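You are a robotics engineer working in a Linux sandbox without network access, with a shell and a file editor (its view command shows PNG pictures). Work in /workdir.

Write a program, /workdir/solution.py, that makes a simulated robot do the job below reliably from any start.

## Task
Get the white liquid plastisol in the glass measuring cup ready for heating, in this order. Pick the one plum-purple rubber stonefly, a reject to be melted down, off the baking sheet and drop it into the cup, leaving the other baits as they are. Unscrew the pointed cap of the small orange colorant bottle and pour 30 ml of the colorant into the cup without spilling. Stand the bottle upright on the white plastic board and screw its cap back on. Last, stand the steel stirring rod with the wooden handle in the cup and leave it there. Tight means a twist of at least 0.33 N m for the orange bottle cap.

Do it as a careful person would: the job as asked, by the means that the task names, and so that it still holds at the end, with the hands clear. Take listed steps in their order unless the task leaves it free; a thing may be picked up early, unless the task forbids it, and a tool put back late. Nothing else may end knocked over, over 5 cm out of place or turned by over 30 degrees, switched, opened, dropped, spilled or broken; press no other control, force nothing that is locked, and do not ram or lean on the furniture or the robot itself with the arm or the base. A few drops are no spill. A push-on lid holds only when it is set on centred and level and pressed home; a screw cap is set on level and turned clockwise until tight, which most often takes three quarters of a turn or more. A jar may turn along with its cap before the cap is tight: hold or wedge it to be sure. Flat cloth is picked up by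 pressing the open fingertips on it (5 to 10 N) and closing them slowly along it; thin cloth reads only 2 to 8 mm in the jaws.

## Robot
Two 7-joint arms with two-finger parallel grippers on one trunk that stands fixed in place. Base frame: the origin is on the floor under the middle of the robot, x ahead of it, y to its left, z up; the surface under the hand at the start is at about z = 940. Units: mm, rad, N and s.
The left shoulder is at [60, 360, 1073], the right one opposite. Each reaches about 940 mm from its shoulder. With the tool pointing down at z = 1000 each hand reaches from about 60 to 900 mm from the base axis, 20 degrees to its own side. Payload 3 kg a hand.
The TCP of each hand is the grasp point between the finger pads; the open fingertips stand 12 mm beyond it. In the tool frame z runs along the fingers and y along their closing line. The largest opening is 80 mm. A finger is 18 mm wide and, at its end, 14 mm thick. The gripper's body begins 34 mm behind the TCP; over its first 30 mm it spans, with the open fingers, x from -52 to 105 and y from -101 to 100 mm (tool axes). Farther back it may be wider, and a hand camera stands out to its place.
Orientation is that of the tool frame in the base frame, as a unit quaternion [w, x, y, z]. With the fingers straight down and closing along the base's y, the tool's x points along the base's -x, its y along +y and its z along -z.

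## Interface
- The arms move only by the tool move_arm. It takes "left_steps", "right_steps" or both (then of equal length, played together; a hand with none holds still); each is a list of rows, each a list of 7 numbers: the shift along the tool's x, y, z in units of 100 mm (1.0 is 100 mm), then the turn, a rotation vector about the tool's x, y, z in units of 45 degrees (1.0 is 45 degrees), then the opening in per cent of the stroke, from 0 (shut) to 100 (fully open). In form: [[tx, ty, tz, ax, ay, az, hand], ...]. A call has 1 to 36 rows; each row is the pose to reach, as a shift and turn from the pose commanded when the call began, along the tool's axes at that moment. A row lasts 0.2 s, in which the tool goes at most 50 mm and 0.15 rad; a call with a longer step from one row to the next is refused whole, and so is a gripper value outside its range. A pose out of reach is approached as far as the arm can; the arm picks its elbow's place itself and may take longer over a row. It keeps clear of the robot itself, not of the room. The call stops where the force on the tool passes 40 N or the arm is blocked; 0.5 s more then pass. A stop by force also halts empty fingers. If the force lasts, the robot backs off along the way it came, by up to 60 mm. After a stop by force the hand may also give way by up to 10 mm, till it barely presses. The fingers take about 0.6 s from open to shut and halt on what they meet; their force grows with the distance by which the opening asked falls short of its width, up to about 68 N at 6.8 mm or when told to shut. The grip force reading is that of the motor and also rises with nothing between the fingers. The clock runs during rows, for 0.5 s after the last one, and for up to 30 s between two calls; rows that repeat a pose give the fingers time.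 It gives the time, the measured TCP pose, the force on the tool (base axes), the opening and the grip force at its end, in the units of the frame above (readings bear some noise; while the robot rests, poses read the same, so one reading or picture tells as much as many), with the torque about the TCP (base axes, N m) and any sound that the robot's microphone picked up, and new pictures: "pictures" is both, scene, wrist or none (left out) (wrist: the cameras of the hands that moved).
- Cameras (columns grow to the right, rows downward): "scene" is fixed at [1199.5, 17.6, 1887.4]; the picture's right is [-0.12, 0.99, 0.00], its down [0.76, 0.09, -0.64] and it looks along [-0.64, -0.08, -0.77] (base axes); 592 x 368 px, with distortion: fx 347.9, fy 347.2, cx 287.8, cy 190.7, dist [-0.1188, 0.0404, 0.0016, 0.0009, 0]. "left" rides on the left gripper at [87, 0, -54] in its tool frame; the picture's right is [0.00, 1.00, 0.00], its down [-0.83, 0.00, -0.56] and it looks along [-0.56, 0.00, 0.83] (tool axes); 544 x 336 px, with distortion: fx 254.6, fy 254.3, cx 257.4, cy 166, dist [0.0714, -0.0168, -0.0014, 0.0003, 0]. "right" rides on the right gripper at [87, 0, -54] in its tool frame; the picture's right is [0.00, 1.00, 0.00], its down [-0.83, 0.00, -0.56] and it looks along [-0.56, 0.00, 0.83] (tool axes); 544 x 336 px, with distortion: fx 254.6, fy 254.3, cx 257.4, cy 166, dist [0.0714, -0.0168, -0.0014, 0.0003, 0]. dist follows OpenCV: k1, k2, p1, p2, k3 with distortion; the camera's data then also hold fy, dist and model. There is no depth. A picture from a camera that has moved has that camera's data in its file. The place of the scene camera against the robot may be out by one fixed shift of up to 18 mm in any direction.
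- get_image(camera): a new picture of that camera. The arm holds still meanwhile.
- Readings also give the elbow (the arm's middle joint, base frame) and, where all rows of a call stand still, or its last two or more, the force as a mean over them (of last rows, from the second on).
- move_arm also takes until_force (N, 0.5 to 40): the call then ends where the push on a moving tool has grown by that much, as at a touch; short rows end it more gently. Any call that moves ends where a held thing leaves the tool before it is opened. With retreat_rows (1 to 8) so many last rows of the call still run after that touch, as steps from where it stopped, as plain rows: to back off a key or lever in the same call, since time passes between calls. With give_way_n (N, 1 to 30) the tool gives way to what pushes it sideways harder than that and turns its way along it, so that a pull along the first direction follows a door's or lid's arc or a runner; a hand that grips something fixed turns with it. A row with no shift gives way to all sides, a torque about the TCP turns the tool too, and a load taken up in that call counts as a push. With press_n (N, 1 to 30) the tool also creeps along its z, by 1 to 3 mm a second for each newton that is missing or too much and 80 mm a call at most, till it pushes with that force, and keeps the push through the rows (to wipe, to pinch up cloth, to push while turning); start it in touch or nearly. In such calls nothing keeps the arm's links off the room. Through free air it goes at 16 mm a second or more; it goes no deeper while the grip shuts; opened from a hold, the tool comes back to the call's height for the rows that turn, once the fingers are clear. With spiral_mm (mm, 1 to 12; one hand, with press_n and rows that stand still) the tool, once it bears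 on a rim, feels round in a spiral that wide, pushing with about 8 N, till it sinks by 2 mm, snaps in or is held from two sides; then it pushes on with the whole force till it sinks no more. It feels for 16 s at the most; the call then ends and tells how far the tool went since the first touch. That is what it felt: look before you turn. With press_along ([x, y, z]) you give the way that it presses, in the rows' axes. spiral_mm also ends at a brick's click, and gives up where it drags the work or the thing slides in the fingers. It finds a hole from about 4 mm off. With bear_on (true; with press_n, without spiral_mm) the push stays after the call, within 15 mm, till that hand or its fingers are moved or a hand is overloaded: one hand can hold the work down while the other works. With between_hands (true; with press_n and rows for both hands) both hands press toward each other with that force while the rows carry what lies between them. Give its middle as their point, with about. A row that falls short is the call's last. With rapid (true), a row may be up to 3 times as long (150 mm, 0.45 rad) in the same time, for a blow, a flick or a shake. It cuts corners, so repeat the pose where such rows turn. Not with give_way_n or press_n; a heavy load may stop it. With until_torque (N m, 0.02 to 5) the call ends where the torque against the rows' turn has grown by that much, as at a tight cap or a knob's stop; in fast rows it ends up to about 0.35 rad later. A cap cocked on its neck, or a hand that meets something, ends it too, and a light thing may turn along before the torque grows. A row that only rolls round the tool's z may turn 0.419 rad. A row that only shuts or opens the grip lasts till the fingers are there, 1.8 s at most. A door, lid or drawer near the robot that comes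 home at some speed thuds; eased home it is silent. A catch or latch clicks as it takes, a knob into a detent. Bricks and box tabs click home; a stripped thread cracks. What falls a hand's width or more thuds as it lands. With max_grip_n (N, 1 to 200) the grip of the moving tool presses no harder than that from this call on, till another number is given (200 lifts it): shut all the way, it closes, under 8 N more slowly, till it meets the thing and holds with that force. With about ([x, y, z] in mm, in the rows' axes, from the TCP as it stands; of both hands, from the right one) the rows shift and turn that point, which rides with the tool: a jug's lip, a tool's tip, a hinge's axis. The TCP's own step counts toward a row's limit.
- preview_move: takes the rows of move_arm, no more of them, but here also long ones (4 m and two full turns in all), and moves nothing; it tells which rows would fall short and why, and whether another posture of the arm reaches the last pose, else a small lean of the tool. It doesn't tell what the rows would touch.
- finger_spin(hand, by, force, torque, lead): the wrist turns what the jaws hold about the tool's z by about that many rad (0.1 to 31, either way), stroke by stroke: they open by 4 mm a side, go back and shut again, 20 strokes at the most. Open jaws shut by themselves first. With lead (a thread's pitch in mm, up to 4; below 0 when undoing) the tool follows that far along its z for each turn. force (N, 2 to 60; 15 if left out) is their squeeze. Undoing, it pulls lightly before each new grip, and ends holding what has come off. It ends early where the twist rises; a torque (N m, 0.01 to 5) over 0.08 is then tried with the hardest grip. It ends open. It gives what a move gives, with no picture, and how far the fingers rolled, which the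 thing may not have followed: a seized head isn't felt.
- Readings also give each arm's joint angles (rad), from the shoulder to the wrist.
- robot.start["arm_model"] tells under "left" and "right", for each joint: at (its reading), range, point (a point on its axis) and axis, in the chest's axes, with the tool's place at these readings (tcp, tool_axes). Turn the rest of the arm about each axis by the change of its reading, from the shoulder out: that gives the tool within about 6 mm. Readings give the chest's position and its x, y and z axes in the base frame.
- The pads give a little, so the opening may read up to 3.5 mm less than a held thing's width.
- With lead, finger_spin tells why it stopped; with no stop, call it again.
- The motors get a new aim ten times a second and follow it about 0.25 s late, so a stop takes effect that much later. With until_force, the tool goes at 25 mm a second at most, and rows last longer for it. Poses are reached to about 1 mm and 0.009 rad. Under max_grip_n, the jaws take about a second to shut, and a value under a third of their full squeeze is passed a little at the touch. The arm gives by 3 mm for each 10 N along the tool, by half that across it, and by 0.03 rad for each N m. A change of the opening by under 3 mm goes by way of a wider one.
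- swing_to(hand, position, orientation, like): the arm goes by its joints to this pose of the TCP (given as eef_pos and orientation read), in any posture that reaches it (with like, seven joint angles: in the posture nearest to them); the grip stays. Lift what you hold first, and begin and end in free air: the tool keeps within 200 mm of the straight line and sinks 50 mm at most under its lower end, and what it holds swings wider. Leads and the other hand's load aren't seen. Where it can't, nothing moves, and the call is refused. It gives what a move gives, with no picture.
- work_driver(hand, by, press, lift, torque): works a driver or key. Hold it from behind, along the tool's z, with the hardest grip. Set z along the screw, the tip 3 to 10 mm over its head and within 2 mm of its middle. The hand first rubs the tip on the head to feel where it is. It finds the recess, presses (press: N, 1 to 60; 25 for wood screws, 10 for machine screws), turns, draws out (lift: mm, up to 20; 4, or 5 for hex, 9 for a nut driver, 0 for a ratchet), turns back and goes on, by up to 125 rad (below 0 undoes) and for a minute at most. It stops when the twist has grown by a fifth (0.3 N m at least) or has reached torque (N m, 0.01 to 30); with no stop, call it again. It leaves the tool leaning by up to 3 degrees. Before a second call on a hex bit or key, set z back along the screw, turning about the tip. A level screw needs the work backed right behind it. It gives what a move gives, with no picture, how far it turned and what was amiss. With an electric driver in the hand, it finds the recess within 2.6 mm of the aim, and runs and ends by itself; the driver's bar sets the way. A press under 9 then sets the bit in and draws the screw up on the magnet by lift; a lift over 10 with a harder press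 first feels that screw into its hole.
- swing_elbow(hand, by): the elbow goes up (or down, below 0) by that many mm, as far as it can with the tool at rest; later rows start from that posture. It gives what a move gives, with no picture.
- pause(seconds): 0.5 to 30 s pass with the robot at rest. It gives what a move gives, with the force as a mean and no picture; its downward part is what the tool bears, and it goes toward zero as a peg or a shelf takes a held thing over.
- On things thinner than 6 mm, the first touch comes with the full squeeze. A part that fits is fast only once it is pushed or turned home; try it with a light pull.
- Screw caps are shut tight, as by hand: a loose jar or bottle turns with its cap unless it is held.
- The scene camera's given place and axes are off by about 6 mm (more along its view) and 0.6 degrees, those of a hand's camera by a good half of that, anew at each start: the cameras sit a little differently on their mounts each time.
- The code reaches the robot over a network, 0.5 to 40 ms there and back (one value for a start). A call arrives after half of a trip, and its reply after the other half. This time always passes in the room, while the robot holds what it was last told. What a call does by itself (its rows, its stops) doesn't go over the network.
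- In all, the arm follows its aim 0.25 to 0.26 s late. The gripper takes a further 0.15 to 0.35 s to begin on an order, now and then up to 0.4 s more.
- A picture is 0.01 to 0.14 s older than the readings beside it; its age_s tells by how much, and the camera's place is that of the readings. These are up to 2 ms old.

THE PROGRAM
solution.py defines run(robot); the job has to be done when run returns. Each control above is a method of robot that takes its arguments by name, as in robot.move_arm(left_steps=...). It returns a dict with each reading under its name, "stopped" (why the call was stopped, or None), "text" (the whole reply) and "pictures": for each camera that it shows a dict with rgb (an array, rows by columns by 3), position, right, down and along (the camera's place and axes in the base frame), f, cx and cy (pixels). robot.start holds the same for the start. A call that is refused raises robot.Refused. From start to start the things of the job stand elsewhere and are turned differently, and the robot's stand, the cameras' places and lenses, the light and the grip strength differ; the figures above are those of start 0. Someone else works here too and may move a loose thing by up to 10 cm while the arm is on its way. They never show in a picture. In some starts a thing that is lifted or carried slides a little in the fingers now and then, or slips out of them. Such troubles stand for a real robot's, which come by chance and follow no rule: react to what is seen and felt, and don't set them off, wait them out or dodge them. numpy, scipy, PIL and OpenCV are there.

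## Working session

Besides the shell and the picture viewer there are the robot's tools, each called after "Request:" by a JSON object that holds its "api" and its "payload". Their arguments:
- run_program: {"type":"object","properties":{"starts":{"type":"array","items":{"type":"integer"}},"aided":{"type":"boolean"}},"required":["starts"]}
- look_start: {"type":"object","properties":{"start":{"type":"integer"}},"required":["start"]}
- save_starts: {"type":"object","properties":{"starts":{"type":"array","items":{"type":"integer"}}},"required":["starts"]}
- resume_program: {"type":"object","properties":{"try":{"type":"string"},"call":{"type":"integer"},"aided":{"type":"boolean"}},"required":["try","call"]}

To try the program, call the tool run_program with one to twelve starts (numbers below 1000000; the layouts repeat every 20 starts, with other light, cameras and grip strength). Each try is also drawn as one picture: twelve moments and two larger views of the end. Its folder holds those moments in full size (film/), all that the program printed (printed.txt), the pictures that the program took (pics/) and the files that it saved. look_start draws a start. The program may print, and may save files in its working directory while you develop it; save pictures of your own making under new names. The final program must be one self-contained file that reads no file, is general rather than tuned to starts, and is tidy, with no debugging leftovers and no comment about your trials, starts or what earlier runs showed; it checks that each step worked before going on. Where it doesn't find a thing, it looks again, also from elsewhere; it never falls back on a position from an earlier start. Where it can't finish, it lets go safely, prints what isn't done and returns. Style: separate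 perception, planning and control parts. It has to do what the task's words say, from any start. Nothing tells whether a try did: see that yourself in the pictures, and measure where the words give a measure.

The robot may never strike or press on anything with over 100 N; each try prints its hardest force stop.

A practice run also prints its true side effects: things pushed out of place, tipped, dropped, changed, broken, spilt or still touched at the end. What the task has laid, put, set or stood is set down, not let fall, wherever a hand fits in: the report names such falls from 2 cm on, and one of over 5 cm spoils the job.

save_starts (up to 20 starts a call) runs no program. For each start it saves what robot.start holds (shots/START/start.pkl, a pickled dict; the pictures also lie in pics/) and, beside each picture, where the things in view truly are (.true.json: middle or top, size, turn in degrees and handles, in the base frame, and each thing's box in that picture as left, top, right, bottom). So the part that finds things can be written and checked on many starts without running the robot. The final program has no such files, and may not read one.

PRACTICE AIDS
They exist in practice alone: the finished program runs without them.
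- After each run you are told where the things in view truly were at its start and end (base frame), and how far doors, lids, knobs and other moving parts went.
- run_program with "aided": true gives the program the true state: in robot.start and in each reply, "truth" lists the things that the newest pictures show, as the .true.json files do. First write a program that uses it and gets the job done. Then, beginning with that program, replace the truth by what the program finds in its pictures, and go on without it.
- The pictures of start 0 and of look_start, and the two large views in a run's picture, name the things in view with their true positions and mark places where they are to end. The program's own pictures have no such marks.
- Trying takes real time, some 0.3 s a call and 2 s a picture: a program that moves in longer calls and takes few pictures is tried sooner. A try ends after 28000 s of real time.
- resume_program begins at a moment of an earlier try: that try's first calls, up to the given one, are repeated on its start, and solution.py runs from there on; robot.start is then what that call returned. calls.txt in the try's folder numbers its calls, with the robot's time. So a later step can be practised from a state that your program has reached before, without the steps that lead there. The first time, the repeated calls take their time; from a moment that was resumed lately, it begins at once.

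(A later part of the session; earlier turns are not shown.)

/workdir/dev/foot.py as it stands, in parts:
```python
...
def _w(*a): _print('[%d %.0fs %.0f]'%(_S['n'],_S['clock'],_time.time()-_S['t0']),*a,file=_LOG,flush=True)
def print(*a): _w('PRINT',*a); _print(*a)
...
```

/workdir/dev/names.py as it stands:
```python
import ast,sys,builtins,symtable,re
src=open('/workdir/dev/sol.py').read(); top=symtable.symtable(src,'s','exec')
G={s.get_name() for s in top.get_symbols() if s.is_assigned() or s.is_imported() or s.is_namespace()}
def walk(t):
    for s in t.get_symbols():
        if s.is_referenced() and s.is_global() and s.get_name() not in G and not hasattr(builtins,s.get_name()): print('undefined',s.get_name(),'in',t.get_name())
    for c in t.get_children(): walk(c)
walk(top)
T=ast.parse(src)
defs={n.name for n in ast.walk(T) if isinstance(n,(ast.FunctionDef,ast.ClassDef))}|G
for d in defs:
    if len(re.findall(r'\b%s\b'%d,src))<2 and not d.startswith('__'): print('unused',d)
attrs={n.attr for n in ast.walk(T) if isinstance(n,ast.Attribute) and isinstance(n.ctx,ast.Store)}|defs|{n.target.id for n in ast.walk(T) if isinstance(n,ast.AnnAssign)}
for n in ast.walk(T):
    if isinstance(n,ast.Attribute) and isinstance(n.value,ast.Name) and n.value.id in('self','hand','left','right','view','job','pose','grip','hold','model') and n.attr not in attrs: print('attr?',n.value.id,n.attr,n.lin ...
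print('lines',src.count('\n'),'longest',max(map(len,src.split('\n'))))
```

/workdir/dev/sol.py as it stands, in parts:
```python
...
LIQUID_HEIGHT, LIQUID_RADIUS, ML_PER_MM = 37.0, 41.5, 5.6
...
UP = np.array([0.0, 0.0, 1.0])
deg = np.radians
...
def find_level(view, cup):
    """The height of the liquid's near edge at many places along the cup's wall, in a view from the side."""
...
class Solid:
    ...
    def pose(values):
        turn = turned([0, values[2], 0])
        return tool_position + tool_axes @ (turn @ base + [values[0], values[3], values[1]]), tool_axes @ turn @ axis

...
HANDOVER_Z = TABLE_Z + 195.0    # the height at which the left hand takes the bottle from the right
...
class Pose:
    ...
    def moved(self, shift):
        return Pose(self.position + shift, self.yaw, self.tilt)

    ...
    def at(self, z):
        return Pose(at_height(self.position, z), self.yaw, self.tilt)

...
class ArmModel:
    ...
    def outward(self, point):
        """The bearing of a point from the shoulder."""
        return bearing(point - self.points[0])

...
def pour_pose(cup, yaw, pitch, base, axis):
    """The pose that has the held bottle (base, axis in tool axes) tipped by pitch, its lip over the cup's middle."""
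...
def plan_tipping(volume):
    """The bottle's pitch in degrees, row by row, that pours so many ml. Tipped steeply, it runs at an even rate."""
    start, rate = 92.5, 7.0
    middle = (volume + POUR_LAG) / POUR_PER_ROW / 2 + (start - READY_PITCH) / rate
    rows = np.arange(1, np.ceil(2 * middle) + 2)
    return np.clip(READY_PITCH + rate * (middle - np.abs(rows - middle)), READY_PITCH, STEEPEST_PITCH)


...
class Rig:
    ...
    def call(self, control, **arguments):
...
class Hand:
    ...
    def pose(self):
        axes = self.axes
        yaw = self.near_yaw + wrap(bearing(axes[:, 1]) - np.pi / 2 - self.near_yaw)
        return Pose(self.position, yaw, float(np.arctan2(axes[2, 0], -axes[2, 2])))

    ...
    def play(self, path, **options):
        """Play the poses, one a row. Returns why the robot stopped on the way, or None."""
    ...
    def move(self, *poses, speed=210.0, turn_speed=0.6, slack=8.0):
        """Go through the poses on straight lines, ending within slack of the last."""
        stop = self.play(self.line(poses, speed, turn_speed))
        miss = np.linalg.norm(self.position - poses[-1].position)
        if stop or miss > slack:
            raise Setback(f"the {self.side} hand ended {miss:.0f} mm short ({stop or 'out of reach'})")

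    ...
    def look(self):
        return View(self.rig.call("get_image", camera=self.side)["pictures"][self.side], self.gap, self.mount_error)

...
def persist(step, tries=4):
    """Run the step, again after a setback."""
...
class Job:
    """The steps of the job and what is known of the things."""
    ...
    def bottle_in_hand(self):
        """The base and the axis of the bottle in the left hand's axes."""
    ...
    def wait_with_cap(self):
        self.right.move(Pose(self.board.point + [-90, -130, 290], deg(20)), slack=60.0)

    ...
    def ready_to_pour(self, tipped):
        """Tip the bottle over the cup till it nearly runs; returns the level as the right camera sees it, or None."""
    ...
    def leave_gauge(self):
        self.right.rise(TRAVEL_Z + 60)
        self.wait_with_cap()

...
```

```bash
cd /workdir && cat dev/m10.py dev/m8.py dev/foot.py dev/build.py; for r in 005_start0 006_start0 007_start0 009_start0 010_start0 012_start0 013_start0 014_start0 016_start118 017_start118 019_start103 020_start103; do echo "== $r: $(wc -l < runs/$r/solution.py) lines; $(wc -l < runs/$r/printed.txt) printed"; done
```

```text
import sys; sys.path.insert(0,'/workdir/dev')
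import sol,numpy as np,time
from sol import *
from data import *
np.set_printoptions(precision=1,suppress=True,linewidth=200)
ims=[]
for run in ['023_start120','023_start123','021_start104','021_start106','021_start107','021_start115','021_start117']:
    M=mounts(run); P=pics(run); out=[run]
    for p in [P[2],[p for p in P if p[4]=='open_bottle'][0]]:
        view=View(load(p[0]),p[3],M['right']); step=2.
        grid = level_grid(view.middle(TABLE_Z + BOARD_HEIGHT), 450.0, step)
        white = view.sample(view.white, grid)
        bright = (white > np.nanpercentile(white, 96) - 0.35) & (view.sample(view.saturation, grid) < 0.2)
        labels, count = ndimage.label(ndimage.binary_opening(bright, iterations=3))
        for label in range(1, count + 1):
            points = grid[labels == label][:, :2].astype(np.float32)
            centre, sides, angle = cv2.minAreaRect(points)
            if len(points)*4>50000: out+=['|',np.array(centre)-[778,-297],points.mean(0)-[778,-297],np.array(sides),len(points)*4]
        if len(ims)<4: ims+=[view.rgb]
    print(*out)
tile(ims,2,'/tmp/a.png')
import sys; sys.path.insert(0,'/workdir/dev')
import sol,numpy as np
from sol import *
from data import *
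np.set_printoptions(precision=1,suppress=True,linewidth=250)
st=[]
for run,ks in [(os.path.basename(d),(0,1)) for d in sorted(glob.glob('/workdir/runs/024_*'))]:
    M=mounts(run); P=[p for p in pics(run) if p[4]=='pour' and p[2]=='right']
    c=pickle.load(open(f'/workdir/runs/{run}/state_pour.pkl','rb'))[0]['cup']; E=[]
    for p in [P[k] for k in ks]:
        v=View(load(p[0]),p[3],M['right']); E.append(find_level(v,c))
        H=np.arange(20,65,0.2); sides=np.array([heading(bearing(v.origin-c)+a) for a in deg(np.arange(-50,51,.5))])
        G=c+H[:,None]*UP+(41.5+.13*(H-37))[:,None]*sides[:,None]
        im=np.nan_to_num(np.stack([v.sample(v.rgb[...,k],G) for k in range(3)],-1)).transpose(1,0,2)[::-1].copy()
        for i,e in enumerate(E[-1]):
            if np.isfinite(e): im[int((64.8-e)/0.2),4*i]=(0,0,255)
        st.append(im)
    print(run,np.sort(E[1]-E[0])[::2],added_volume(*E))
tile(st,6,'/tmp/a.png',1.3)

# ---------------- dev footer ----------------
import time as _time, pickle as _pickle, json as _json, sys as _sys, traceback as _tb
np.set_printoptions(precision=2,suppress=True,linewidth=200)
_LOG=open('log.txt','w'); _S={'n':0,'t0':_time.time(),'clock':0}
_print=print
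def _w(*a): _print('[%d %.0fs %.0f]'%(_S['n'],_S['clock'],_time.time()-_S['t0']),*a,file=_LOG,flush=True)
def print(*a): _w('PRINT',*a); _print(*a)
def _short(x):
    if isinstance(x,(tuple,list)): return [_short(y) for y in x][:5]
    if isinstance(x,np.ndarray) and x.size>7: return 'med %.2f'%np.median(x)
    if isinstance(x,float): return round(float(x),2)
    return x
def _spy(name):
    f=globals()[name]
    def g(*a,**k):
        r=f(*a,**k); _w(' ',name,_short(r)); return r
    globals()[name]=g
for _n in 'find_mount_error find_cup find_cup_handle find_level added_volume find_tub find_board find_fly shows_fly_in_fingers find_rod standing_rod_score find_bottle find_in_fingers find_standing_bottle plan_stand plan_gauge clearest_rod_grip plan_rod_place'.split(): _spy(_n)
_feel,_grip,_spin,_fit=Hand.feel,Hand.grip,Hand.spin,Solid.fit
def _f(self,*p,**k):
    r=_feel(self,*p,**k); _w('  feel',self.side,r,self.position,'to end',self.position-p[-1].position,'F',self.read('contact_force')); return r
def _g(self,*a):
    r=_grip(self,*a); _w('  grip',self.side,a,r); return r
def _s(self,*a):
    r=_spin(self,*a); _w('  spin',a,r[1],self.position,self.gap); return r
Hand.feel,Hand.grip,Hand.spin=_f,_g,_s
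_WEIGH=0
_leave=Job.leave_gauge
def _l(self):
    if _WEIGH:
        ws=[-1000*self.rig.call('pause',seconds=30)['left_mean force'][2] for _ in range(_WEIGH)]; _w('W',np.array(ws),'ml %.1f'%((1087-np.mean(ws))/9.81))
    _leave(self)
Job.leave_gauge=_l
_SHORT={'plum stonefly':'fly','orange colorant bottle':'bottle','orange bottle cap':'cap','stirring rod':'rod','measuring cup':'cup'}
_call=Rig.call
def _logged(self,control,**k):
    r=_call(self,control,**k); _S['n']+=1; _S['clock']=r.get('clock',_S['clock'])
    extra=[l for l in r['text'].split('\n') if l and not l.startswith(('left_','right_','chest','clock','left joints','right joints','stops so far','hardest press'))]
    if extra and control!='get_image': _w('  !',control,[e[:150] for e in extra])
    if abs(r.get('left_elbow',[0,0])[1])>480: _w('  elbow',control,r['left_elbow'])
    if control=='get_image':
        side=k['camera']; out=[]
        for t in r.get('truth',[]):
            if t['name'] in _SHORT:
                c=np.array(t['centre']); s='%s %s y%d t%d'%(_SHORT[t['name']],c.astype(int),t['yaw'],t['tilt'])
                for h in ('left','right'):
                    p=np.array(self.reading[h+'_eef_pos']); R=Rotation.from_quat(np.roll(self.reading[h+'_orientation'],-1)).as_matrix()
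                    if np.linalg.norm(c-p)<110 and t['name']!='measuring cup': s+=' %s%s'%(h[0],((c-p)@R).round(1))
                out.append(s)
        _w('  pic',side,'gap',self.reading[side+'_finger_gap'],' | '.join(out))
    return r
Rig.call=_logged
def _state(job):
    d={k:v for k,v in job.__dict__.items() if k not in('rig','left','right')}
    return _pickle.dumps((_plain(d),{h.side:(h.mount_error,h.opening,h.near_yaw,_plain(h.rest)) for h in (job.left,job.right)},{k:v for k,v in job.rig.reading.items() if k not in('pictures','truth')},_S['n']))
def _plain(x):
    if isinstance(x,dict): return {k:_plain(v) for k,v in x.items() if k!='survey_views'}
    if hasattr(x,'__dataclass_fields__'): return ('__dc',type(x).__name__,_plain(x.__dict__))
    return x
def _unplain(x):
    if isinstance(x,dict): return {k:_unplain(v) for k,v in x.items()}
    if isinstance(x,tuple) and len(x)==3 and isinstance(x[0],str) and x[0]=='__dc': return globals()[x[1]](**_unplain(x[2]))
    return x
_NAMES=['survey','drop_fly','open_bottle','pour','stand_bottle','close_bottle','stand_rod']
_RESUME=None; _ONLY=None
exec(open('/workdir/dev/conf.py').read())
def _wrap(name):
    f=getattr(Job,name)
    def g(self):
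        if _RESUME and _NAMES.index(name)<_NAMES.index(_RESUME[1]): return
        if _ONLY and name not in _ONLY: return
        _w('=== step',name); open('state_%s.pkl'%name,'wb').write(_state(self))
        try: f(self)
        except Setback: raise
        except Exception: _w(_tb.format_exc()); raise
    setattr(Job,name,g)
for _n in _NAMES: _wrap(_n)
if _RESUME:
    _init=Job.__init__
    def _resumed(self,robot):
        d,hands,reading,n=_pickle.load(open('/workdir/runs/%s/state_%s.pkl'%_RESUME,'rb'))
        class R:
            start={**reading,**robot.start}; Refused=robot.Refused
            def __getattr__(s,k): return getattr(robot,k)
        _init(self,R()); self.__dict__.update(_unplain(d)); _S['n']=n
        for h in (self.left,self.right): h.mount_error,h.opening,h.near_yaw,r=hands[h.side]; h.rest=_unplain(r)
    Job.__init__=_resumed
import glob,sys
src=''.join(open(f).read() for f in sorted(glob.glob('/workdir/src/p[0-9]_*.py')))
open('/workdir/dev/sol.py','w').write(src)
if len(sys.argv)>1:
    open('/workdir/solution.py','w').write(src+(open(sys.argv[1]).read() if sys.argv[1]!='clean' else ''))
== 005_start0: 29 lines; 21 printed
== 006_start0: 33 lines; 17 printed
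== 007_start0: 28 lines; 9 printed
== 009_start0: 16 lines; 13 printed
== 010_start0: 47 lines; 30 printed
== 012_start0: 1344 lines; 1 printed
== 013_start0: 1357 lines; 1 printed
== 014_start0: 1380 lines; 1 printed
== 016_start118: 1382 lines; 1 printed
== 017_start118: 1382 lines; 1 printed
== 019_start103: 1430 lines; 2 printed
== 020_start103: 1430 lines; 1 printed
```

```bash
cd /workdir && for r in 005_start0 006_start0 007_start0 009_start0 010_start0 012_start0 013_start0 014_start0 016_start118 017_start118 019_start103 020_start103; do echo "== $r"; head -c 900 runs/$r/printed.txt; echo; done
```

```text
== 005_start0
['stopped', 'text', 'clock', 'left_eef_pos', 'left_orientation', 'left_contact_force', 'left_moment', 'left_finger_gap', 'left_gripper_force', 'left_joint angles', 'left_elbow', 'right_eef_pos', 'right_orientation', 'right_contact_force', 'right_moment', 'right_finger_gap', 'right_gripper_force', 'right_joint angles', 'right_elbow', 'chest position', 'chest axes', 'taken', 'truth', 'pictures', 'arm_model']
MOVE stopped/short None [ 692.4 -270.2 1248.8] [ 640. -380. 1250.] ['right hand out of reach, approached as far as the arm can: row 6 (row 6: joint 7 at its end (1 is at the shoulder); short by 10.0 mm and 0.175 rad)', "right joints allow a turn about the tool's z of: [5.76, 0.0]"]
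  t=56.6 right [692.4, -270.2, 1248.8] F [-0.1, -1.0, 0.4] M [0.01, -0.01, -0.01] gap 22.7 66.2 q [-0.534, 1.25, 2.166, 1.093, -1.524, 2.25, -3.643] ['right hand out of reach, approached as far as the arm ca
== 006_start0
  t=56.5 right [639.6, -401.0, 1251.2] F [0.6, 0.3, 0.0] M [0.02, -0.01, -0.01] gap 22.8 66.5 q [-0.225, 0.082, 0.164, 1.504, -0.012, 1.557, -2.162] ["right joints allow a turn about the tool's z of: [4.189, -1.396]"]
W [-1.03, -1.07, -1.06, -1.11] -1.0675000000000001
83 189.5
85 191.2
87 193.0
88 194.5
88 196.1
88 197.6
89 199.2
89 200.7
W [-1.0, -1.01, -0.97, -0.98] -0.9899999999999999
  t=337.0 left [757.1, -220.5, 1120.0] F [0.2, 0.2, -2.2] M [-0.02, 0.0, -0.01] gap 42.3 63.8 q [0.679, 0.916, 0.056, 0.894, 2.433, 0.3, 0.639] ["left joints allow a turn about the tool's z of: [4.887, -1.92]"]
  t=338.3 left [756.8, -220.0, 1020.4] F [0.4, 0.7, -0.5] M [0.01, 0.04, 0.04] gap 42.3 63.6 q [0.679, 0.998, 0.014, 0.979, 2.627, 0.459, 0.456] ["left joints allow a turn about the tool's z of: [4.538, -2.443]"]
MOVE stopped/short stopped in row 1 (left hand): the force on the tool changed by as 
== 007_start0
  t=67.6 right [392.5, -246.7, 1129.4] F [0.4, 0.2, 0.8] M [0.0, -0.01, 0.03] gap 22.7 66.1 q [-0.148, -0.876, 0.143, 2.8, 0.967, 1.141, -1.655] ["right joints allow a turn about the tool's z of: [3.84, -3.316]"]
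  t=69.2 right [414.9, -186.8, 1059.2] F [-0.8, -0.3, -0.1] M [-0.01, 0.01, -0.01] gap 22.7 66.4 q [-0.042, -0.663, 0.318, 2.826, 1.232, 0.869, -1.778] ["right joints allow a turn about the tool's z of: [3.84, -1.92]"]
72.4
74.0
77.1
W [-0.9, -0.9, -0.88] -0.8933333333333334
176.9
W [-0.74, -0.71, -0.74] -0.73
['move_ 44.5/2.6/0', 'move_ 29.3/1.6/1', 'move_ 20.1/0.9/0', 'move_ 99.5/2.3/0', 'get_i 6.3/0.0/1', 'pause 109.7/1.6/0', 'get_i 5.1/0.0/1', 'pause 76.2/3.1/0', 'get_i 3.0/0.0/1', 'get_i 1.9/0.0/1', 'move_ 15.3/1.8/0', 'get_i 2.3/0.0/1', 'get_i 1.9/0.0/1', 'pause 127.5/30.6/0', 'pause 136.7/30.5/0', 'pause 139.3/30.6/0', 'get_i 3.6/0.0/1', 'move_ 19.3/1.3/0', 'move_ 102.7/5
== 009_start0
  t=342.3 left [756.7, -219.7, 1007.9] F [0.5, -0.3, -0.3] M [0.03, 0.01, -0.01] gap 42.5 68.1 q [0.681, 1.016, 0.009, 0.979, 2.642, 0.475, 0.447] ["left joints allow a turn about the tool's z of: [4.363, -2.443]"]
   bottle ([757.0, -220.0, 1014.0], -165.0, 0) cap ([640.0, -401.0, 1260.0], 171.0, 1)
   bottle ([757.0, -220.0, 1014.0], -165.0, 0) cap ([757.0, -221.0, 1139.0], 178.0, 1)
   bottle ([757.0, -220.0, 1014.0], -165.0, 0) cap ([756.0, -221.0, 1139.0], 109.0, 1)
   bottle ([757.0, -220.0, 1014.0], -165.0, 0) cap ([757.0, -219.0, 1111.0], 108.0, 1)
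  t=347.9 right [756.9, -219.7, 1101.6] F [0.3, -0.8, 0.3] M [0.01, -0.03, 0.01] gap 22.6 66.2 q [0.126, 0.531, 0.103, 1.243, -0.052, 1.372, -0.787] ["right joints allow a turn about the tool's z of: [2.967, -2.967]"]
MOVE stopped/short stopped in row 5 (right hand): the force on the tool changed by as much as was asked; the commanded 
== 010_start0
MOVE stopped/short stopped in row 4 (left hand): the force on the tool changed by as much as was asked; the commanded pose now lies on the row's line, as far along as the tool got [739.7 183.  956.3] [739. 183. 950.] ["left joints allow a turn about the tool's z of: [5.236, -1.047]", "stopped in row 4 (left hand): the force on the tool changed by as much as was asked; the commanded pose now lies on the row's line, as far along as the tool got"]
  t=8.7 left [739.7, 183.0, 956.3] F [1.0, 0.8, 0.6] M [0.0, 0.05, -0.03] gap 28.1 0.0 q [0.159, 0.586, 0.119, 1.532, -0.079, 1.026, 1.136] ["left joints allow a turn about the tool's z of: [5.236, -1.047]", "stopped in row 4 (left hand): the force on the tool changed by as much as was asked; the commanded pose now lies on the row's line, as far along as the tool got"]
  t=12.0 left [739.3, 182.8, 957.6] F [0.5, 0.1, 0.2] M [0.03, 0.03, 0.03] gap 
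== 012_start0
Not done: unscrewing the cap; pouring the colorant; standing the bottle on the board; screwing the cap on; standing the rod in the cup. Reason: the left hand ended 19 mm short (out of reach).

== 013_start0
Not done: standing the bottle on the board; screwing the cap on; standing the rod in the cup. Reason: the left hand was stopped (stopped in row 14 (left hand): the arm was blocked (hand on something outside); the commanded pose is now the measured one).

== 014_start0
Done.

== 016_start118
Done.

== 017_start118
Done.

== 019_start103
Trying again: the rod is no longer where it was.
Done.

== 020_start103
Done.
```

```bash
cd /workdir && cat > dev/conf.py <<'EOF'
def _pour(self):
    hand = self.left
    self.wait_with_cap()
    base, axis = self.bottle_in_hand()
    yaw = hand.model.outward(self.cup) + self.stand.hand_side * deg(100)
    def tipped(pitch):
        return pour_pose(self.cup, yaw, deg(pitch), base, axis)
    hand.move(hand.pose.moved(20 * UP), tipped(20).moved(40 * UP), tipped(45), tipped(60), speed=150.0)
    level = persist(lambda: self.ready_to_pour(tipped), 3)
    for vol in (20,10,10,5):
        c0=_S['clock']
        hand.play([tipped(pitch) for pitch in plan_tipping(vol)])
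        c1=_S['clock']
        self.rig.call("pause", seconds=2.0)
        new=find_level(self.right.look(), self.cup)
        _w('POUR',vol,'dur %.2f'%(c1-c0),'median rise ml %.1f'%(np.median(new-level)*ML_PER_MM),'base',base,'axis',axis)
    self.leave_gauge()
    hand.move(tipped(60), tipped(45), tipped(20).moved(40 * UP), self.stand.pose.at(HANDOVER_Z), speed=150.0)
Job.pour=_pour
EOF
python3 dev/build.py dev/foot.py && python3 dev/names.py; python3 - <<'EOF'
import sys; sys.path.insert(0,'/workdir/dev')
from sol import *
for v in (30,20,10,5): print(v,plan_tipping(v).round(1))
EOF
```

```text
attr? self STEP 431
attr? self STEP 432
attr? self MARGIN 431
attr? self MARGIN 432
attr? self MARGIN 432
attr? self STEP 444
attr? self STEP 444
attr? self MARGIN 444
lines 1639 longest 124
30 [ 82.   89.   96.  103.  107.  107.  107.  107.  107.  107.  107.  103.6
  96.6  89.6  82.6  75.6  75.   75. ]
20 [ 82.   89.   96.  103.  107.  107.  107.  107.  100.8  93.8  86.8  79.8
  75.   75. ]
10 [ 82.   89.   96.  103.  104.9  97.9  90.9  83.9  76.9  75.   75. ]
5 [82.  89.  96.  99.9 92.9 85.9 78.9 75.  75. ]
```

Request:
{"api": "run_program", "payload": {"starts": [200,203,204,205,207,209,210,213,215,216,217,219]}}

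```text
start 200: the program ran to its end; ended at 390 s after 170 calls; force stops 0; side effects: none; picture: runs/028_start200/film.png
truly, at the start (base frame, mm): plum stonefly middle [739.0, 183.0, 947.0], turned 37.0 degrees; measuring cup middle [469.0, -47.0, 998.0], turned -126.0 degrees; orange colorant bottle middle [546.0, 64.0, 1003.0], turned 126.0 degrees; white board top [778.0, -297.0, 950.0], turned -45.0 degrees; stirring rod middle [374.0, 105.0, 948.0], turned 45.0 degrees; orange bottle cap middle [546.0, 64.0, 1080.0], turned 126.0 degrees
truly, at the end (base frame, mm): measuring cup middle [469.0, -47.0, 998.0], turned -126.0 degrees; orange colorant bottle middle [733.0, -251.0, 1014.0], turned 149.0 degrees; white board top [778.0, -297.0, 950.0], turned -45.0 degrees; stirring rod middle [424.0, -72.0, 1035.0], turned 12.0 degrees; orange bottle cap middle [733.0, -251.0, 1091.0], turned -107.0 degrees; black stonefly middle [675.0, 321.0, 947.0], turned 10.0 degrees; black stonefly middle [695.0, 357.0, 947.0], turned 5.0 degrees; brown stonefly middle [737.0, 324.0, 947.0], turned 125.0 degrees
truly, parts that move: hook drawer slides from 0 (shut) to 300 (open) mm: 0 at the start, 0 to 0 on the way, 0 at the end; tool drawer slides from 0 (shut) to 300 (open) mm: 0 at the start, 0 to 0 on the way, 0 at the end
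Done.

start 203: the program ran to its end; ended at 374 s after 178 calls; force stops 0; side effects: none; picture: runs/028_start203/film.png
truly, at the start (base frame, mm): plum stonefly middle [739.0, 183.0, 947.0], turned 37.0 degrees; measuring cup middle [546.0, 2.0, 998.0], turned 131.0 degrees; orange colorant bottle middle [440.0, -65.0, 1003.0], turned 45.0 degrees; white board top [778.0, -297.0, 950.0], turned -45.0 degrees; stirring rod middle [408.0, 120.0, 948.0], turned -88.0 degrees; orange bottle cap middle [440.0, -65.0, 1080.0], turned 45.0 degrees; black stonefly middle [675.0, 321.0, 947.0], turned 10.0 degrees; tub lid middle [738.0, 55.0, 999.0], turned -45.0 degrees; black stonefly middle [695.0, 358.0, 947.0], turned 5.0 degrees
truly, at the end (base frame, mm): measuring cup middle [546.0, 2.0, 998.0], turned 131.0 degrees; orange colorant bottle middle [663.0, -278.0, 1014.0], turned 114.0 degrees; white board top [778.0, -297.0, 950.0], turned -45.0 degrees; stirring rod middle [515.0, -12.0, 1035.0], turned 58.0 degrees; orange bottle cap middle [663.0, -278.0, 1091.0], turned -143.0 degrees; black stonefly middle [675.0, 321.0, 947.0], turned 10.0 degrees; black stonefly middle [695.0, 358.0, 947.0], turned 5.0 degrees; brown stonefly middle [737.0, 324.0, 947.0], turned 125.0 degrees
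truly, parts that move: hook drawer slides from 0 (shut) to 300 (open) mm: 0 at the start, 0 to 0 on the way, 0 at the end; tool drawer slides from 0 (shut) to 300 (open) mm: 0 at the start, 0 to 0 on the way, 0 at the end
Done.

start 204: the program ran to its end; ended at 405 s after 180 calls; force stops 0; side effects: none; picture: runs/028_start204/film.png
truly, at the start (base frame, mm): plum stonefly middle [739.0, 183.0, 947.0], turned 37.0 degrees; measuring cup middle [451.0, 84.0, 998.0], turned 44.0 degrees; orange colorant bottle middle [424.0, -59.0, 1003.0], turned -112.0 degrees; white board top [778.0, -297.0, 950.0], turned -45.0 degrees; stirring rod middle [414.0, 210.0, 948.0], turned 48.0 degrees; orange bottle cap middle [424.0, -59.0, 1080.0], turned -112.0 degrees; black stonefly middle [675.0, 321.0, 947.0], turned 10.0 degrees; black stonefly middle [695.0, 358.0, 947.0], turned 5.0 degrees; plastic board middle [778.0, -297.0, 945.0], turned -45.0 degrees; tub lid middle [738.0, 55.0, 999.0], turned -45.0 degrees; brown stonefly middle [737.0, 324.0, 947.0], turned 125.0 degrees
truly, at the end (base frame, mm): measuring cup middle [451.0, 84.0, 998.0], turned 44.0 degrees; orange colorant bottle middle [706.0, -247.0, 1014.0], turned -75.0 degrees; white board top [778.0, -297.0, 950.0], turned -45.0 degrees; stirring rod middle [451.0, 68.0, 1035.0], turned 63.0 degrees; orange bottle cap middle [706.0, -247.0, 1091.0], turned 9.0 degrees; black stonefly middle [675.0, 321.0, 947.0], turned 10.0 degrees; black stonefly middle [695.0, 358.0, 947.0], turned 5.0 degrees; brown stonefly middle [737.0, 324.0, 947.0], turned 125.0 degrees
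truly, parts that move: hook drawer slides from 0 (shut) to 300 (open) mm: 0 at the start, 0 to 0 on the way, 0 at the end; tool drawer slides from 0 (shut) to 300 (open) mm: 0 at the start, 0 to 0 on the way, 0 at the end
Done.

start 205: the program ran to its end; ended at 389 s after 168 calls; force stops 0; side effects: none; picture: runs/028_start205/film.png
truly, at the start (base frame, mm): plum stonefly middle [704.0, 218.0, 947.0], turned 37.0 degrees; measuring cup middle [431.0, 69.0, 998.0], turned 1.0 degrees; orange colorant bottle middle [566.0, 5.0, 1003.0], turned -43.0 degrees; white board top [742.0, -262.0, 950.0], turned -45.0 degrees; stirring rod middle [339.0, 141.0, 948.0], turned 45.0 degrees; orange bottle cap middle [566.0, 5.0, 1080.0], turned -43.0 degrees; black stonefly middle [640.0, 356.0, 947.0], turned 10.0 degrees; tub lid middle [703.0, 90.0, 999.0], turned -45.0 degrees; black stonefly middle [659.0, 393.0, 947.0], turned 5.0 degrees; brown stonefly middle [701.0, 359.0, 947.0], turned 125.0 degrees; plastic board middle [742.0, -262.0, 945.0], turned -45.0 degrees; plastisol puck middle [703.0, 90.0, 967.0], turned -45.0 degrees; bait tub middle [703.0, 90.0, 974.0], turned -45.0 degrees; brown stonefly middle [725.0, 324.0, 947.0], turned 105.0 degrees
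truly, at the end (base frame, mm): measuring cup middle [431.0, 69.0, 998.0], turned 1.0 degrees; orange colorant bottle middle [678.0, -238.0, 1014.0], turned -19.0 degrees; white board top [742.0, -262.0, 950.0], turned -45.0 degrees; stirring rod middle [433.0, 40.0, 1035.0], turned 58.0 degrees; orange bottle cap middle [678.0, -238.0, 1091.0], turned 71.0 degrees; black stonefly middle [640.0, 356.0, 947.0], turned 10.0 degrees; brown stonefly middle [725.0, 324.0, 947.0], turned 105.0 degrees; plastic board middle [742.0, -262.0, 945.0], turned -45.0 degrees
truly, parts that move: hook drawer slides from 0 (shut) to 300 (open) mm: 0 at the start, 0 to 0 on the way, 0 at the end; tool drawer slides from 0 (shut) to 300 (open) mm: 0 at the start, 0 to 0 on the way, 0 at the end
Done.

start 207: the program ran to its end; ended at 58 s after 40 calls; force stops 0; side effects: none; picture: runs/028_start207/film.png
truly, at the start (base frame, mm): plum stonefly middle [739.0, 253.0, 947.0], turned 37.0 degrees; measuring cup middle [482.0, 97.0, 998.0], turned 109.0 degrees; orange colorant bottle middle [590.0, -69.0, 1003.0], turned -119.0 degrees; white board top [778.0, -226.0, 950.0], turned -45.0 degrees; stirring rod middle [374.0, 176.0, 948.0], turned 45.0 degrees; orange bottle cap middle [590.0, -69.0, 1080.0], turned -119.0 degrees
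truly, at the end (base frame, mm): plum stonefly middle [694.0, 169.0, 947.0], turned 45.0 degrees; measuring cup middle [482.0, 97.0, 998.0], turned 109.0 degrees; orange colorant bottle middle [590.0, -69.0, 1003.0], turned -119.0 degrees; white board top [778.0, -226.0, 950.0], turned -45.0 degrees; stirring rod middle [374.0, 176.0, 948.0], turned 45.0 degrees; orange bottle cap middle [590.0, -69.0, 1080.0], turned -119.0 degrees
truly, parts that move: tool drawer slides from 0 (shut) to 300 (open) mm: 0 at the start, 0 to 0 on the way, 0 at the end; hook drawer slides from 0 (shut) to 300 (open) mm: 0 at the start, 0 to 0 on the way, 0 at the end
Trying again: there is no room to grip the stonefly.
Trying again: there is no room to grip the stonefly.
Trying again: there is no room to grip the stonefly.
Trying again: there is no room to grip the stonefly.
Trying again: there is no room to grip the stonefly.
Not done: dropping the stonefly into the cup; unscrewing the cap; pouring the colorant; standing the bottle on the board; screwing the cap on; standing the rod in the cup. Reason: there is no room to grip the stonefly.

start 209: the program ran to its end; ended at 402 s after 181 calls; force stops 0; side effects: none; picture: runs/028_start209/film.png
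truly, at the start (base frame, mm): plum stonefly middle [704.0, 289.0, 947.0], turned 37.0 degrees; measuring cup middle [420.0, 97.0, 998.0], turned -63.0 degrees; orange colorant bottle middle [537.0, -25.0, 1003.0], turned 39.0 degrees; white board top [742.0, -191.0, 950.0], turned -45.0 degrees; stirring rod middle [339.0, 211.0, 948.0], turned 45.0 degrees; orange bottle cap middle [537.0, -25.0, 1080.0], turned 39.0 degrees; plastic board middle [742.0, -191.0, 945.0], turned -45.0 degrees; tub lid middle [703.0, 161.0, 999.0], turned -45.0 degrees
truly, at the end (base frame, mm): measuring cup middle [420.0, 97.0, 998.0], turned -63.0 degrees; orange colorant bottle middle [696.0, -191.0, 1014.0], turned 60.0 degrees; white board top [742.0, -191.0, 950.0], turned -45.0 degrees; stirring rod middle [416.0, 48.0, 1035.0], turned 66.0 degrees; orange bottle cap middle [696.0, -191.0, 1091.0], turned 150.0 degrees; brown stonefly middle [701.0, 430.0, 947.0], turned 125.0 degrees; tub lid middle [703.0, 161.0, 999.0], turned -45.0 degrees; brown stonefly middle [725.0, 394.0, 947.0], turned 105.0 degrees; plastisol puck middle [703.0, 161.0, 967.0], turned -45.0 degrees; bait tub middle [703.0, 161.0, 974.0], turned -45.0 degrees
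truly, parts that move: tool drawer slides from 0 (shut) to 300 (open) mm: 0 at the start, 0 to 0 on the way, 0 at the end; hook drawer slides from 0 (shut) to 300 (open) mm: 0 at the start, 0 to 0 on the way, 0 at the end
Done.

start 210: the program ran to its end; ended at 415 s after 191 calls; force stops 0; side effects: none; picture: runs/028_start210/film.png
truly, at the start (base frame, mm): plum stonefly middle [739.0, 183.0, 947.0], turned 37.0 degrees; measuring cup middle [408.0, 7.0, 998.0], turned 34.0 degrees; orange colorant bottle middle [553.0, -162.0, 1003.0], turned -160.0 degrees; white board top [778.0, -297.0, 950.0], turned -45.0 degrees; stirring rod middle [374.0, 105.0, 948.0], turned 45.0 degrees; orange bottle cap middle [553.0, -162.0, 1080.0], turned -160.0 degrees
truly, at the end (base frame, mm): measuring cup middle [408.0, 7.0, 998.0], turned 34.0 degrees; orange colorant bottle middle [686.0, -255.0, 1014.0], turned -138.0 degrees; white board top [778.0, -297.0, 950.0], turned -45.0 degrees; stirring rod middle [405.0, -10.0, 1035.0], turned 53.0 degrees; orange bottle cap middle [686.0, -255.0, 1091.0], turned -33.0 degrees
truly, parts that move: hook drawer slides from 0 (shut) to 300 (open) mm: 0 at the start, 0 to 0 on the way, 0 at the end; tool drawer slides from 0 (shut) to 300 (open) mm: 0 at the start, 0 to 0 on the way, 0 at the end
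Done.

start 213: the program ran to its end; ended at 392 s after 171 calls; force stops 0; side effects: none; picture: runs/028_start213/film.png
truly, at the start (base frame, mm): plum stonefly middle [739.0, 253.0, 947.0], turned 37.0 degrees; measuring cup middle [399.0, 54.0, 998.0], turned -126.0 degrees; orange colorant bottle middle [523.0, 19.0, 1003.0], turned 48.0 degrees; white board top [778.0, -226.0, 950.0], turned -45.0 degrees; stirring rod middle [499.0, 148.0, 948.0], turned 132.0 degrees; orange bottle cap middle [523.0, 19.0, 1080.0], turned 48.0 degrees; black stonefly middle [675.0, 392.0, 947.0], turned 10.0 degrees; black stonefly middle [695.0, 428.0, 947.0], turned 5.0 degrees; tub lid middle [738.0, 126.0, 999.0], turned -45.0 degrees; brown stonefly middle [737.0, 394.0, 947.0], turned 125.0 degrees; brown stonefly middle [761.0, 359.0, 947.0], turned 105.0 degrees; plastisol puck middle [738.0, 126.0, 967.0], turned -45.0 degrees; bait tub middle [738.0, 126.0, 974.0], turned -45.0 degrees; baking sheet middle [788.0, 231.0, 952.0], turned -43.0 degrees
truly, at the end (base frame, mm): measuring cup middle [399.0, 54.0, 998.0], turned -126.0 degrees; orange colorant bottle middle [687.0, -183.0, 1014.0], turned 73.0 degrees; white board top [778.0, -226.0, 950.0], turned -45.0 degrees; stirring rod middle [354.0, 29.0, 1035.0], turned 15.0 degrees; orange bottle cap middle [687.0, -183.0, 1091.0], turned 177.0 degrees; black stonefly middle [675.0, 392.0, 947.0], turned 10.0 degrees; black stonefly middle [695.0, 428.0, 947.0], turned 5.0 degrees; brown stonefly middle [737.0, 394.0, 947.0], turned 125.0 degrees; brown stonefly middle [761.0, 359.0, 947.0], turned 105.0 degrees
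truly, parts that move: tool drawer slides from 0 (shut) to 300 (open) mm: 0 at the start, 0 to 0 on the way, 0 at the end; hook drawer slides from 0 (shut) to 300 (open) mm: 0 at the start, 0 to 0 on the way, 0 at the end
Done.

start 215: the program ran to its end; ended at 436 s after 191 calls; force stops 0; side effects: none; picture: runs/028_start215/film.png
truly, at the start (base frame, mm): plum stonefly middle [739.0, 253.0, 947.0], turned 37.0 degrees; measuring cup middle [488.0, 82.0, 998.0], turned -122.0 degrees; orange colorant bottle middle [555.0, -50.0, 1003.0], turned 60.0 degrees; white board top [778.0, -226.0, 950.0], turned -45.0 degrees; stirring rod middle [346.0, 139.0, 948.0], turned -124.0 degrees; orange bottle cap middle [555.0, -50.0, 1080.0], turned 60.0 degrees; plastic board middle [778.0, -226.0, 945.0], turned -45.0 degrees
truly, at the end (base frame, mm): measuring cup middle [488.0, 82.0, 998.0], turned -121.0 degrees; orange colorant bottle middle [728.0, -221.0, 1014.0], turned 61.0 degrees; white board top [778.0, -226.0, 950.0], turned -45.0 degrees; stirring rod middle [446.0, 52.0, 1035.0], turned 20.0 degrees; orange bottle cap middle [728.0, -221.0, 1091.0], turned 80.0 degrees; brown stonefly middle [761.0, 359.0, 947.0], turned 105.0 degrees
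truly, parts that move: tool drawer slides from 0 (shut) to 300 (open) mm: 0 at the start, 0 to 0 on the way, 0 at the end; hook drawer slides from 0 (shut) to 300 (open) mm: 0 at the start, 0 to 0 on the way, 0 at the end
Trying again: the rod is not where it was.
Done.

start 216: the program ran to its end; ended at 382 s after 162 calls; force stops 0; side effects: none; picture: runs/028_start216/film.png
truly, at the start (base frame, mm): plum stonefly middle [704.0, 218.0, 947.0], turned 37.0 degrees; measuring cup middle [432.0, 41.0, 998.0], turned -121.0 degrees; orange colorant bottle middle [548.0, -40.0, 1003.0], turned 8.0 degrees; white board top [743.0, -261.0, 950.0], turned -45.0 degrees; stirring rod middle [338.0, 141.0, 948.0], turned 45.0 degrees; orange bottle cap middle [548.0, -40.0, 1080.0], turned 8.0 degrees; tub lid middle [703.0, 91.0, 999.0], turned -45.0 degrees; plastisol puck middle [703.0, 91.0, 967.0], turned -45.0 degrees; bait tub middle [703.0, 91.0, 974.0], turned -45.0 degrees; black stonefly middle [640.0, 357.0, 947.0], turned 10.0 degrees; brown stonefly middle [725.0, 324.0, 947.0], turned 105.0 degrees; black stonefly middle [659.0, 393.0, 947.0], turned 5.0 degrees; baking sheet middle [752.0, 195.0, 952.0], turned -43.0 degrees; brown stonefly middle [701.0, 359.0, 947.0], turned 125.0 degrees
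truly, at the end (base frame, mm): measuring cup middle [432.0, 41.0, 998.0], turned -121.0 degrees; orange colorant bottle middle [675.0, -240.0, 1014.0], turned 27.0 degrees; white board top [743.0, -261.0, 950.0], turned -45.0 degrees; stirring rod middle [389.0, 15.0, 1035.0], turned 16.0 degrees; orange bottle cap middle [675.0, -240.0, 1091.0], turned 123.0 degrees; black stonefly middle [640.0, 357.0, 947.0], turned 10.0 degrees; black stonefly middle [659.0, 393.0, 947.0], turned 5.0 degrees; brown stonefly middle [701.0, 359.0, 947.0], turned 125.0 degrees; brown stonefly middle [725.0, 324.0, 947.0], turned 105.0 degrees; plastic board middle [743.0, -261.0, 945.0], turned -45.0 degrees
truly, parts that move: hook drawer slides from 0 (shut) to 300 (open) mm: 0 at the start, 0 to 0 on the way, 0 at the end; tool drawer slides from 0 (shut) to 300 (open) mm: 0 at the start, 0 to 0 on the way, 0 at the end
Done.

start 217: the program ran to its end; ended at 379 s after 166 calls; force stops 0; side effects: none; picture: runs/028_start217/film.png
truly, at the start (base frame, mm): plum stonefly middle [704.0, 218.0, 947.0], turned 37.0 degrees; measuring cup middle [415.0, -13.0, 998.0], turned -78.0 degrees; orange colorant bottle middle [589.0, 26.0, 1003.0], turned -52.0 degrees; white board top [743.0, -261.0, 950.0], turned -45.0 degrees; stirring rod middle [338.0, 141.0, 948.0], turned 45.0 degrees; orange bottle cap middle [589.0, 26.0, 1080.0], turned -52.0 degrees; tub lid middle [703.0, 91.0, 999.0], turned -45.0 degrees; plastic board middle [743.0, -261.0, 945.0], turned -45.0 degrees
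truly, at the end (base frame, mm): measuring cup middle [415.0, -13.0, 998.0], turned -78.0 degrees; orange colorant bottle middle [700.0, -261.0, 1014.0], turned -39.0 degrees; white board top [743.0, -261.0, 950.0], turned -45.0 degrees; stirring rod middle [395.0, -56.0, 1035.0], turned 45.0 degrees; orange bottle cap middle [700.0, -261.0, 1091.0], turned 64.0 degrees; brown stonefly middle [701.0, 359.0, 947.0], turned 125.0 degrees; brown stonefly middle [725.0, 324.0, 947.0], turned 105.0 degrees; plastic board middle [743.0, -261.0, 945.0], turned -45.0 degrees
truly, parts that move: hook drawer slides from 0 (shut) to 300 (open) mm: 0 at the start, 0 to 0 on the way, 0 at the end; tool drawer slides from 0 (shut) to 300 (open) mm: 0 at the start, 0 to 0 on the way, 0 at the end
Done.

start 219: the program crashed; ended at 200 s after 95 calls; force stops 0; side effects: dropper orange tipped; dropper orange/cap on the floor; dropper orange is still touched; picture: runs/028_start219/film.png
truly, at the start (base frame, mm): plum stonefly middle [704.0, 218.0, 947.0], turned 37.0 degrees; measuring cup middle [418.0, 5.0, 998.0], turned 82.0 degrees; orange colorant bottle middle [558.0, -97.0, 1003.0], turned -94.0 degrees; white board top [742.0, -262.0, 950.0], turned -45.0 degrees; stirring rod middle [440.0, 170.0, 948.0], turned 128.0 degrees; orange bottle cap middle [558.0, -97.0, 1080.0], turned -94.0 degrees; tub lid middle [703.0, 90.0, 999.0], turned -45.0 degrees
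truly, at the end (base frame, mm): measuring cup middle [418.0, 5.0, 998.0], turned 82.0 degrees; orange colorant bottle middle [456.0, 79.0, 1113.0], turned -167.0 degrees; white board top [742.0, -262.0, 950.0], turned -45.0 degrees; stirring rod middle [440.0, 170.0, 948.0], turned 128.0 degrees; tub lid middle [703.0, 90.0, 999.0], turned -45.0 degrees; plastisol puck middle [703.0, 90.0, 967.0], turned -45.0 degrees; bait tub middle [703.0, 90.0, 974.0], turned -45.0 degrees; hook drawer middle [518.0, 29.0, 835.0], slid to 0.0 (shut 0.0, open 300.0); plastic board middle [742.0, -262.0, 945.0], turned -45.0 degrees; amber grub middle [771.0, 81.0, 949.0]; baking sheet middle [752.0, 195.0, 952.0], turned -43.0 degrees; olive grub middle [796.0, 95.0, 949.0], turned -43.0 degrees; olive grub middle [811.0, 109.0, 949.0], turned -43.0 degrees; olive grub middle [827.0, 120.0, 949.0], turned -43.0 degrees; olive grub middle [839.0, 32.0, 949.0], turned -43.0 degrees; lime stonefly middle [815.0, 240.0, 948.0]
truly, parts that move: hook drawer slides from 0 (shut) to 300 (open) mm: 0 at the start, 0 to 0 on the way, 0 at the end; tool drawer slides from 0 (shut) to 300 (open) mm: 0 at the start, 0 to 0 on the way, 0 at the end
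Traceback (most recent call last):
  File "solution.py", line 1634, in run
    step()
    ~~~~^^
  File "solution.py", line 1713, in g
    try: f(self)
         ~^^^^^^
  File "<string>", line 16, in _pour
TypeError: unsupported operand type(s) for -: 'float' and 'NoneType'
```

```bash
cd /workdir && grep -h POUR runs/028_*/log.txt | cut -c1-140; echo; tail -n 42 runs/028_start219/log.txt | cut -c1-260
```

```text
[92 189s 598] POUR 20 dur 3.70 median rise ml 21.3 base [-57.93   0.62   0.51] axis [1. 0. 0.]
[95 194s 679] POUR 10 dur 2.80 median rise ml 32.5 base [-57.93   0.62   0.51] axis [1. 0. 0.]
[98 200s 755] POUR 10 dur 2.80 median rise ml 40.9 base [-57.93   0.62   0.51] axis [1. 0. 0.]
[101 204s 805] POUR 5 dur 2.50 median rise ml 42.6 base [-57.93   0.62   0.51] axis [1. 0. 0.]
[100 193s 625] POUR 20 dur 3.50 median rise ml 19.6 base [-56.13  -0.36   1.32] axis [1. 0. 0.]
[103 198s 695] POUR 10 dur 2.80 median rise ml 29.1 base [-56.13  -0.36   1.32] axis [1. 0. 0.]
[106 204s 752] POUR 10 dur 2.80 median rise ml 37.5 base [-56.13  -0.36   1.32] axis [1. 0. 0.]
[109 209s 789] POUR 5 dur 2.50 median rise ml 39.2 base [-56.13  -0.36   1.32] axis [1. 0. 0.]
[88 184s 631] POUR 20 dur 3.50 median rise ml 21.8 base [-56.71   1.45   1.01] axis [1. 0. 0.]
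[91 189s 703] POUR 10 dur 2.90 median rise ml 33.6 base [-56.71   1.45   1.01] axis [1. 0. 0.]
[94 194s 762] POUR 10 dur 2.80 median rise ml 40.9 base [-56.71   1.45   1.01] axis [1. 0. 0.]
[97 200s 796] POUR 5 dur 2.50 median rise ml 42.6 base [-56.71   1.45   1.01] axis [1. 0. 0.]
[92 195s 632] POUR 20 dur 3.60 median rise ml 23.0 base [-58.45   0.3    2.7 ] axis [1. 0. 0.]
[95 200s 709] POUR 10 dur 2.90 median rise ml 32.5 base [-58.45   0.3    2.7 ] axis [1. 0. 0.]
[98 206s 764] POUR 10 dur 2.90 median rise ml 42.0 base [-58.45   0.3    2.7 ] axis [1. 0. 0.]
[101 210s 799] POUR 5 dur 2.50 median rise ml 43.1 base [-58.45   0.3    2.7 ] axis [1. 0. 0.]
[99 200s 654] POUR 20 dur 3.60 median rise ml 20.7 base [-57.63  -0.35  -0.47] axis [1. 0. 0.]
[102 205s 730] POUR 10 dur 2.80 median rise ml 30.2 base [-57.63  -0.35  -0.47] axis [1. 0. 0.]
[105 210s 781] POUR 10 dur 2.80 median rise ml 39.2 base [-57.63  -0.35  -0.47] axis [1. 0. 0.]
[108 215s 817] POUR 5 dur 2.50 median rise ml 40.9 base [-57.63  -0.35  -0.47] axis [1. 0. 0.]
[91 188s 642] POUR 20 dur 3.60 median rise ml 25.2 base [-56.84   0.75   0.2 ] axis [1. 0. 0.]
[94 194s 773] POUR 10 dur 2.90 median rise ml 34.7 base [-56.84   0.75   0.2 ] axis [1. 0. 0.]
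[97 199s 839] POUR 10 dur 2.80 median rise ml 34.7 base [-56.84   0.75   0.2 ] axis [1. 0. 0.]
[100 204s 888] POUR 5 dur 2.50 median rise ml 35.3 base [-56.84   0.75   0.2 ] axis [1. 0. 0.]
[95 192s 585] POUR 20 dur 3.70 median rise ml 21.3 base [-57.27  -1.23  -1.29] axis [1. 0. 0.]
[98 198s 664] POUR 10 dur 2.80 median rise ml 33.6 base [-57.27  -1.23  -1.29] axis [1. 0. 0.]
[101 203s 743] POUR 10 dur 2.80 median rise ml 40.9 base [-57.27  -1.23  -1.29] axis [1. 0. 0.]
[104 208s 789] POUR 5 dur 2.50 median rise ml 42.6 base [-57.27  -1.23  -1.29] axis [1. 0. 0.]
[96 208s 680] POUR 20 dur 3.60 median rise ml 21.8 base [-54.66   0.06   0.15] axis [1. 0. 0.]
[99 214s 749] POUR 10 dur 2.90 median rise ml 31.4 base [-54.66   0.06   0.15] axis [1. 0. 0.]
[102 219s 811] POUR 10 dur 2.80 median rise ml 38.6 base [-54.66   0.06   0.15] axis [1. 0. 0.]
[105 224s 847] POUR 5 dur 2.40 median rise ml 40.3 base [-54.66   0.06   0.15] axis [1. 0. 0.]
[87 186s 606] POUR 20 dur 3.60 median rise ml 20.2 base [-58.52   0.15   1.3 ] axis [1. 0. 0.]
[90 192s 690] POUR 10 dur 2.80 median rise ml 30.2 base [-58.52   0.15   1.3 ] axis [1. 0. 0.]
[93 197s 754] POUR 10 dur 2.90 median rise ml 38.1 base [-58.52   0.15   1.3 ] axis [1. 0. 0.]
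[96 202s 803] POUR 5 dur 2.50 median rise ml 39.2 base [-58.52   0.15   1.3 ] axis [1. 0. 0.]
[94 195s 661] POUR 20 dur 3.60 median rise ml 21.8 base [-57.12   1.29  -1.44] axis [1. 0. 0.]
[97 201s 798] POUR 10 dur 2.80 median rise ml 32.5 base [-57.12   1.29  -1.44] axis [1. 0. 0.]
[100 206s 862] POUR 10 dur 2.80 median rise ml 33.0 base [-57.12   1.29  -1.44] axis [1. 0. 0.]
[103 211s 908] POUR 5 dur 2.40 median rise ml 31.9 base [-57.12   1.29  -1.44] axis [1. 0. 0.]

[36 58s 118]   find_cup_handle 4.57
[39 62s 126]   pic left gap 6.0 
[39 62s 126]   find_cup [array([422.68,  28.15, 940.  ]), 1.22]
[39 62s 126]   shows_fly_in_fingers True
[40 65s 132]   feel left False [ 419.2   26.4 1034.5] to end [-1.  -0.6  0.5] F [ 0.  -1.  -0.2]
[41 66s 135]   grip left (26.0,) 26.0
[44 69s 144]   pic left gap 26.0 
[44 69s 144]   find_cup [array([420.68,  26.65, 940.  ]), 1.83]
[44 69s 144]   find_cup_handle 4.57
[44 69s 144]   shows_fly_in_fingers False
[44 69s 144] === step open_bottle
[48 77s 157]   pic right gap 0.3 
[48 77s 157]   find_board Lying(point=array([ 741.49, -257.63,  951.  ]), yaw=np.float64(2.356194490192345))
[48 77s 159]   plan_stand Stand(pose=Pose(position=array([ 675.73, -241.37, 1008.  ]), yaw=np.float64(2.1061951686697906), tilt=1.5707963267948966), joints=array([0.7 , 0.81, 0.05, 1.34, 2.63, 0.63, 0.39]))
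[52 89s 177]   pic right gap 48.2 
[52 89s 177]   find_bottle [558.4  -99.32 940.  ]
[55 96s 190]   pic right gap 48.2 
[55 96s 191]   find_bottle [557.29 -95.71 940.  ]
[60 103s 201]   feel right False [ 558.2  -97.5 1070.3] to end [ 0.36  0.02 -0.7 ] F [0.7 0.  0.4]
[61 105s 205]   grip right (0.0,) 23.0
[76 127s 272]   grip left (0.0,) 41.8
[77 128s 274]   grip right (38.0,) 37.9
[79 167s 397]   ! finger_spin ['fingers rolled: -7.679', 'strokes: 3', 'stopped: it has come off its thread and is still held']
[79 167s 397]   spin (-12.0, 40.0, 1.0) -7.679 [ 675.6 -241.  1218.5] 23.1
[80 168s 403] === step pour
[83 175s 427]   pic left gap 41.7 
[83 175s 428]   find_in_fingers [array([-56.03,   0.71,  -0.81]), array([ 1.,  0., -0.]), 0.47]
[88 185s 479]   pic left gap 41.7 
[88 185s 479]   find_cup [array([420.68,  27.65, 940.  ]), 1.06]
[88 185s 479]   plan_gauge Pose(position=array([ 502.8 ,  -71.22, 1057.67]), yaw=np.float64(2.2689280275926285), tilt=np.float64(-0.6108652381980153))
[89 189s 493]   ! move_arm ['heard: thud, thud', 'stopped in row 17 (right hand): the held thing left the tool; the commanded pose is now the measured one']
[92 194s 509]   pic left gap 41.7 
[92 194s 509]   find_cup [array([420.68,  27.65, 940.  ]), 1.06]
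[95 200s 629]   pic right gap 0.0 
[95 200s 629]   find_level med 20.00
[95 200s 629] Traceback (most recent call last):
  File "solution.py", line 1713, in g
    try: f(self)
         ~^^^^^^
  File "<string>", line 16, in _pour
TypeError: unsupported operand type(s) for -: 'float' and 'NoneType'
```

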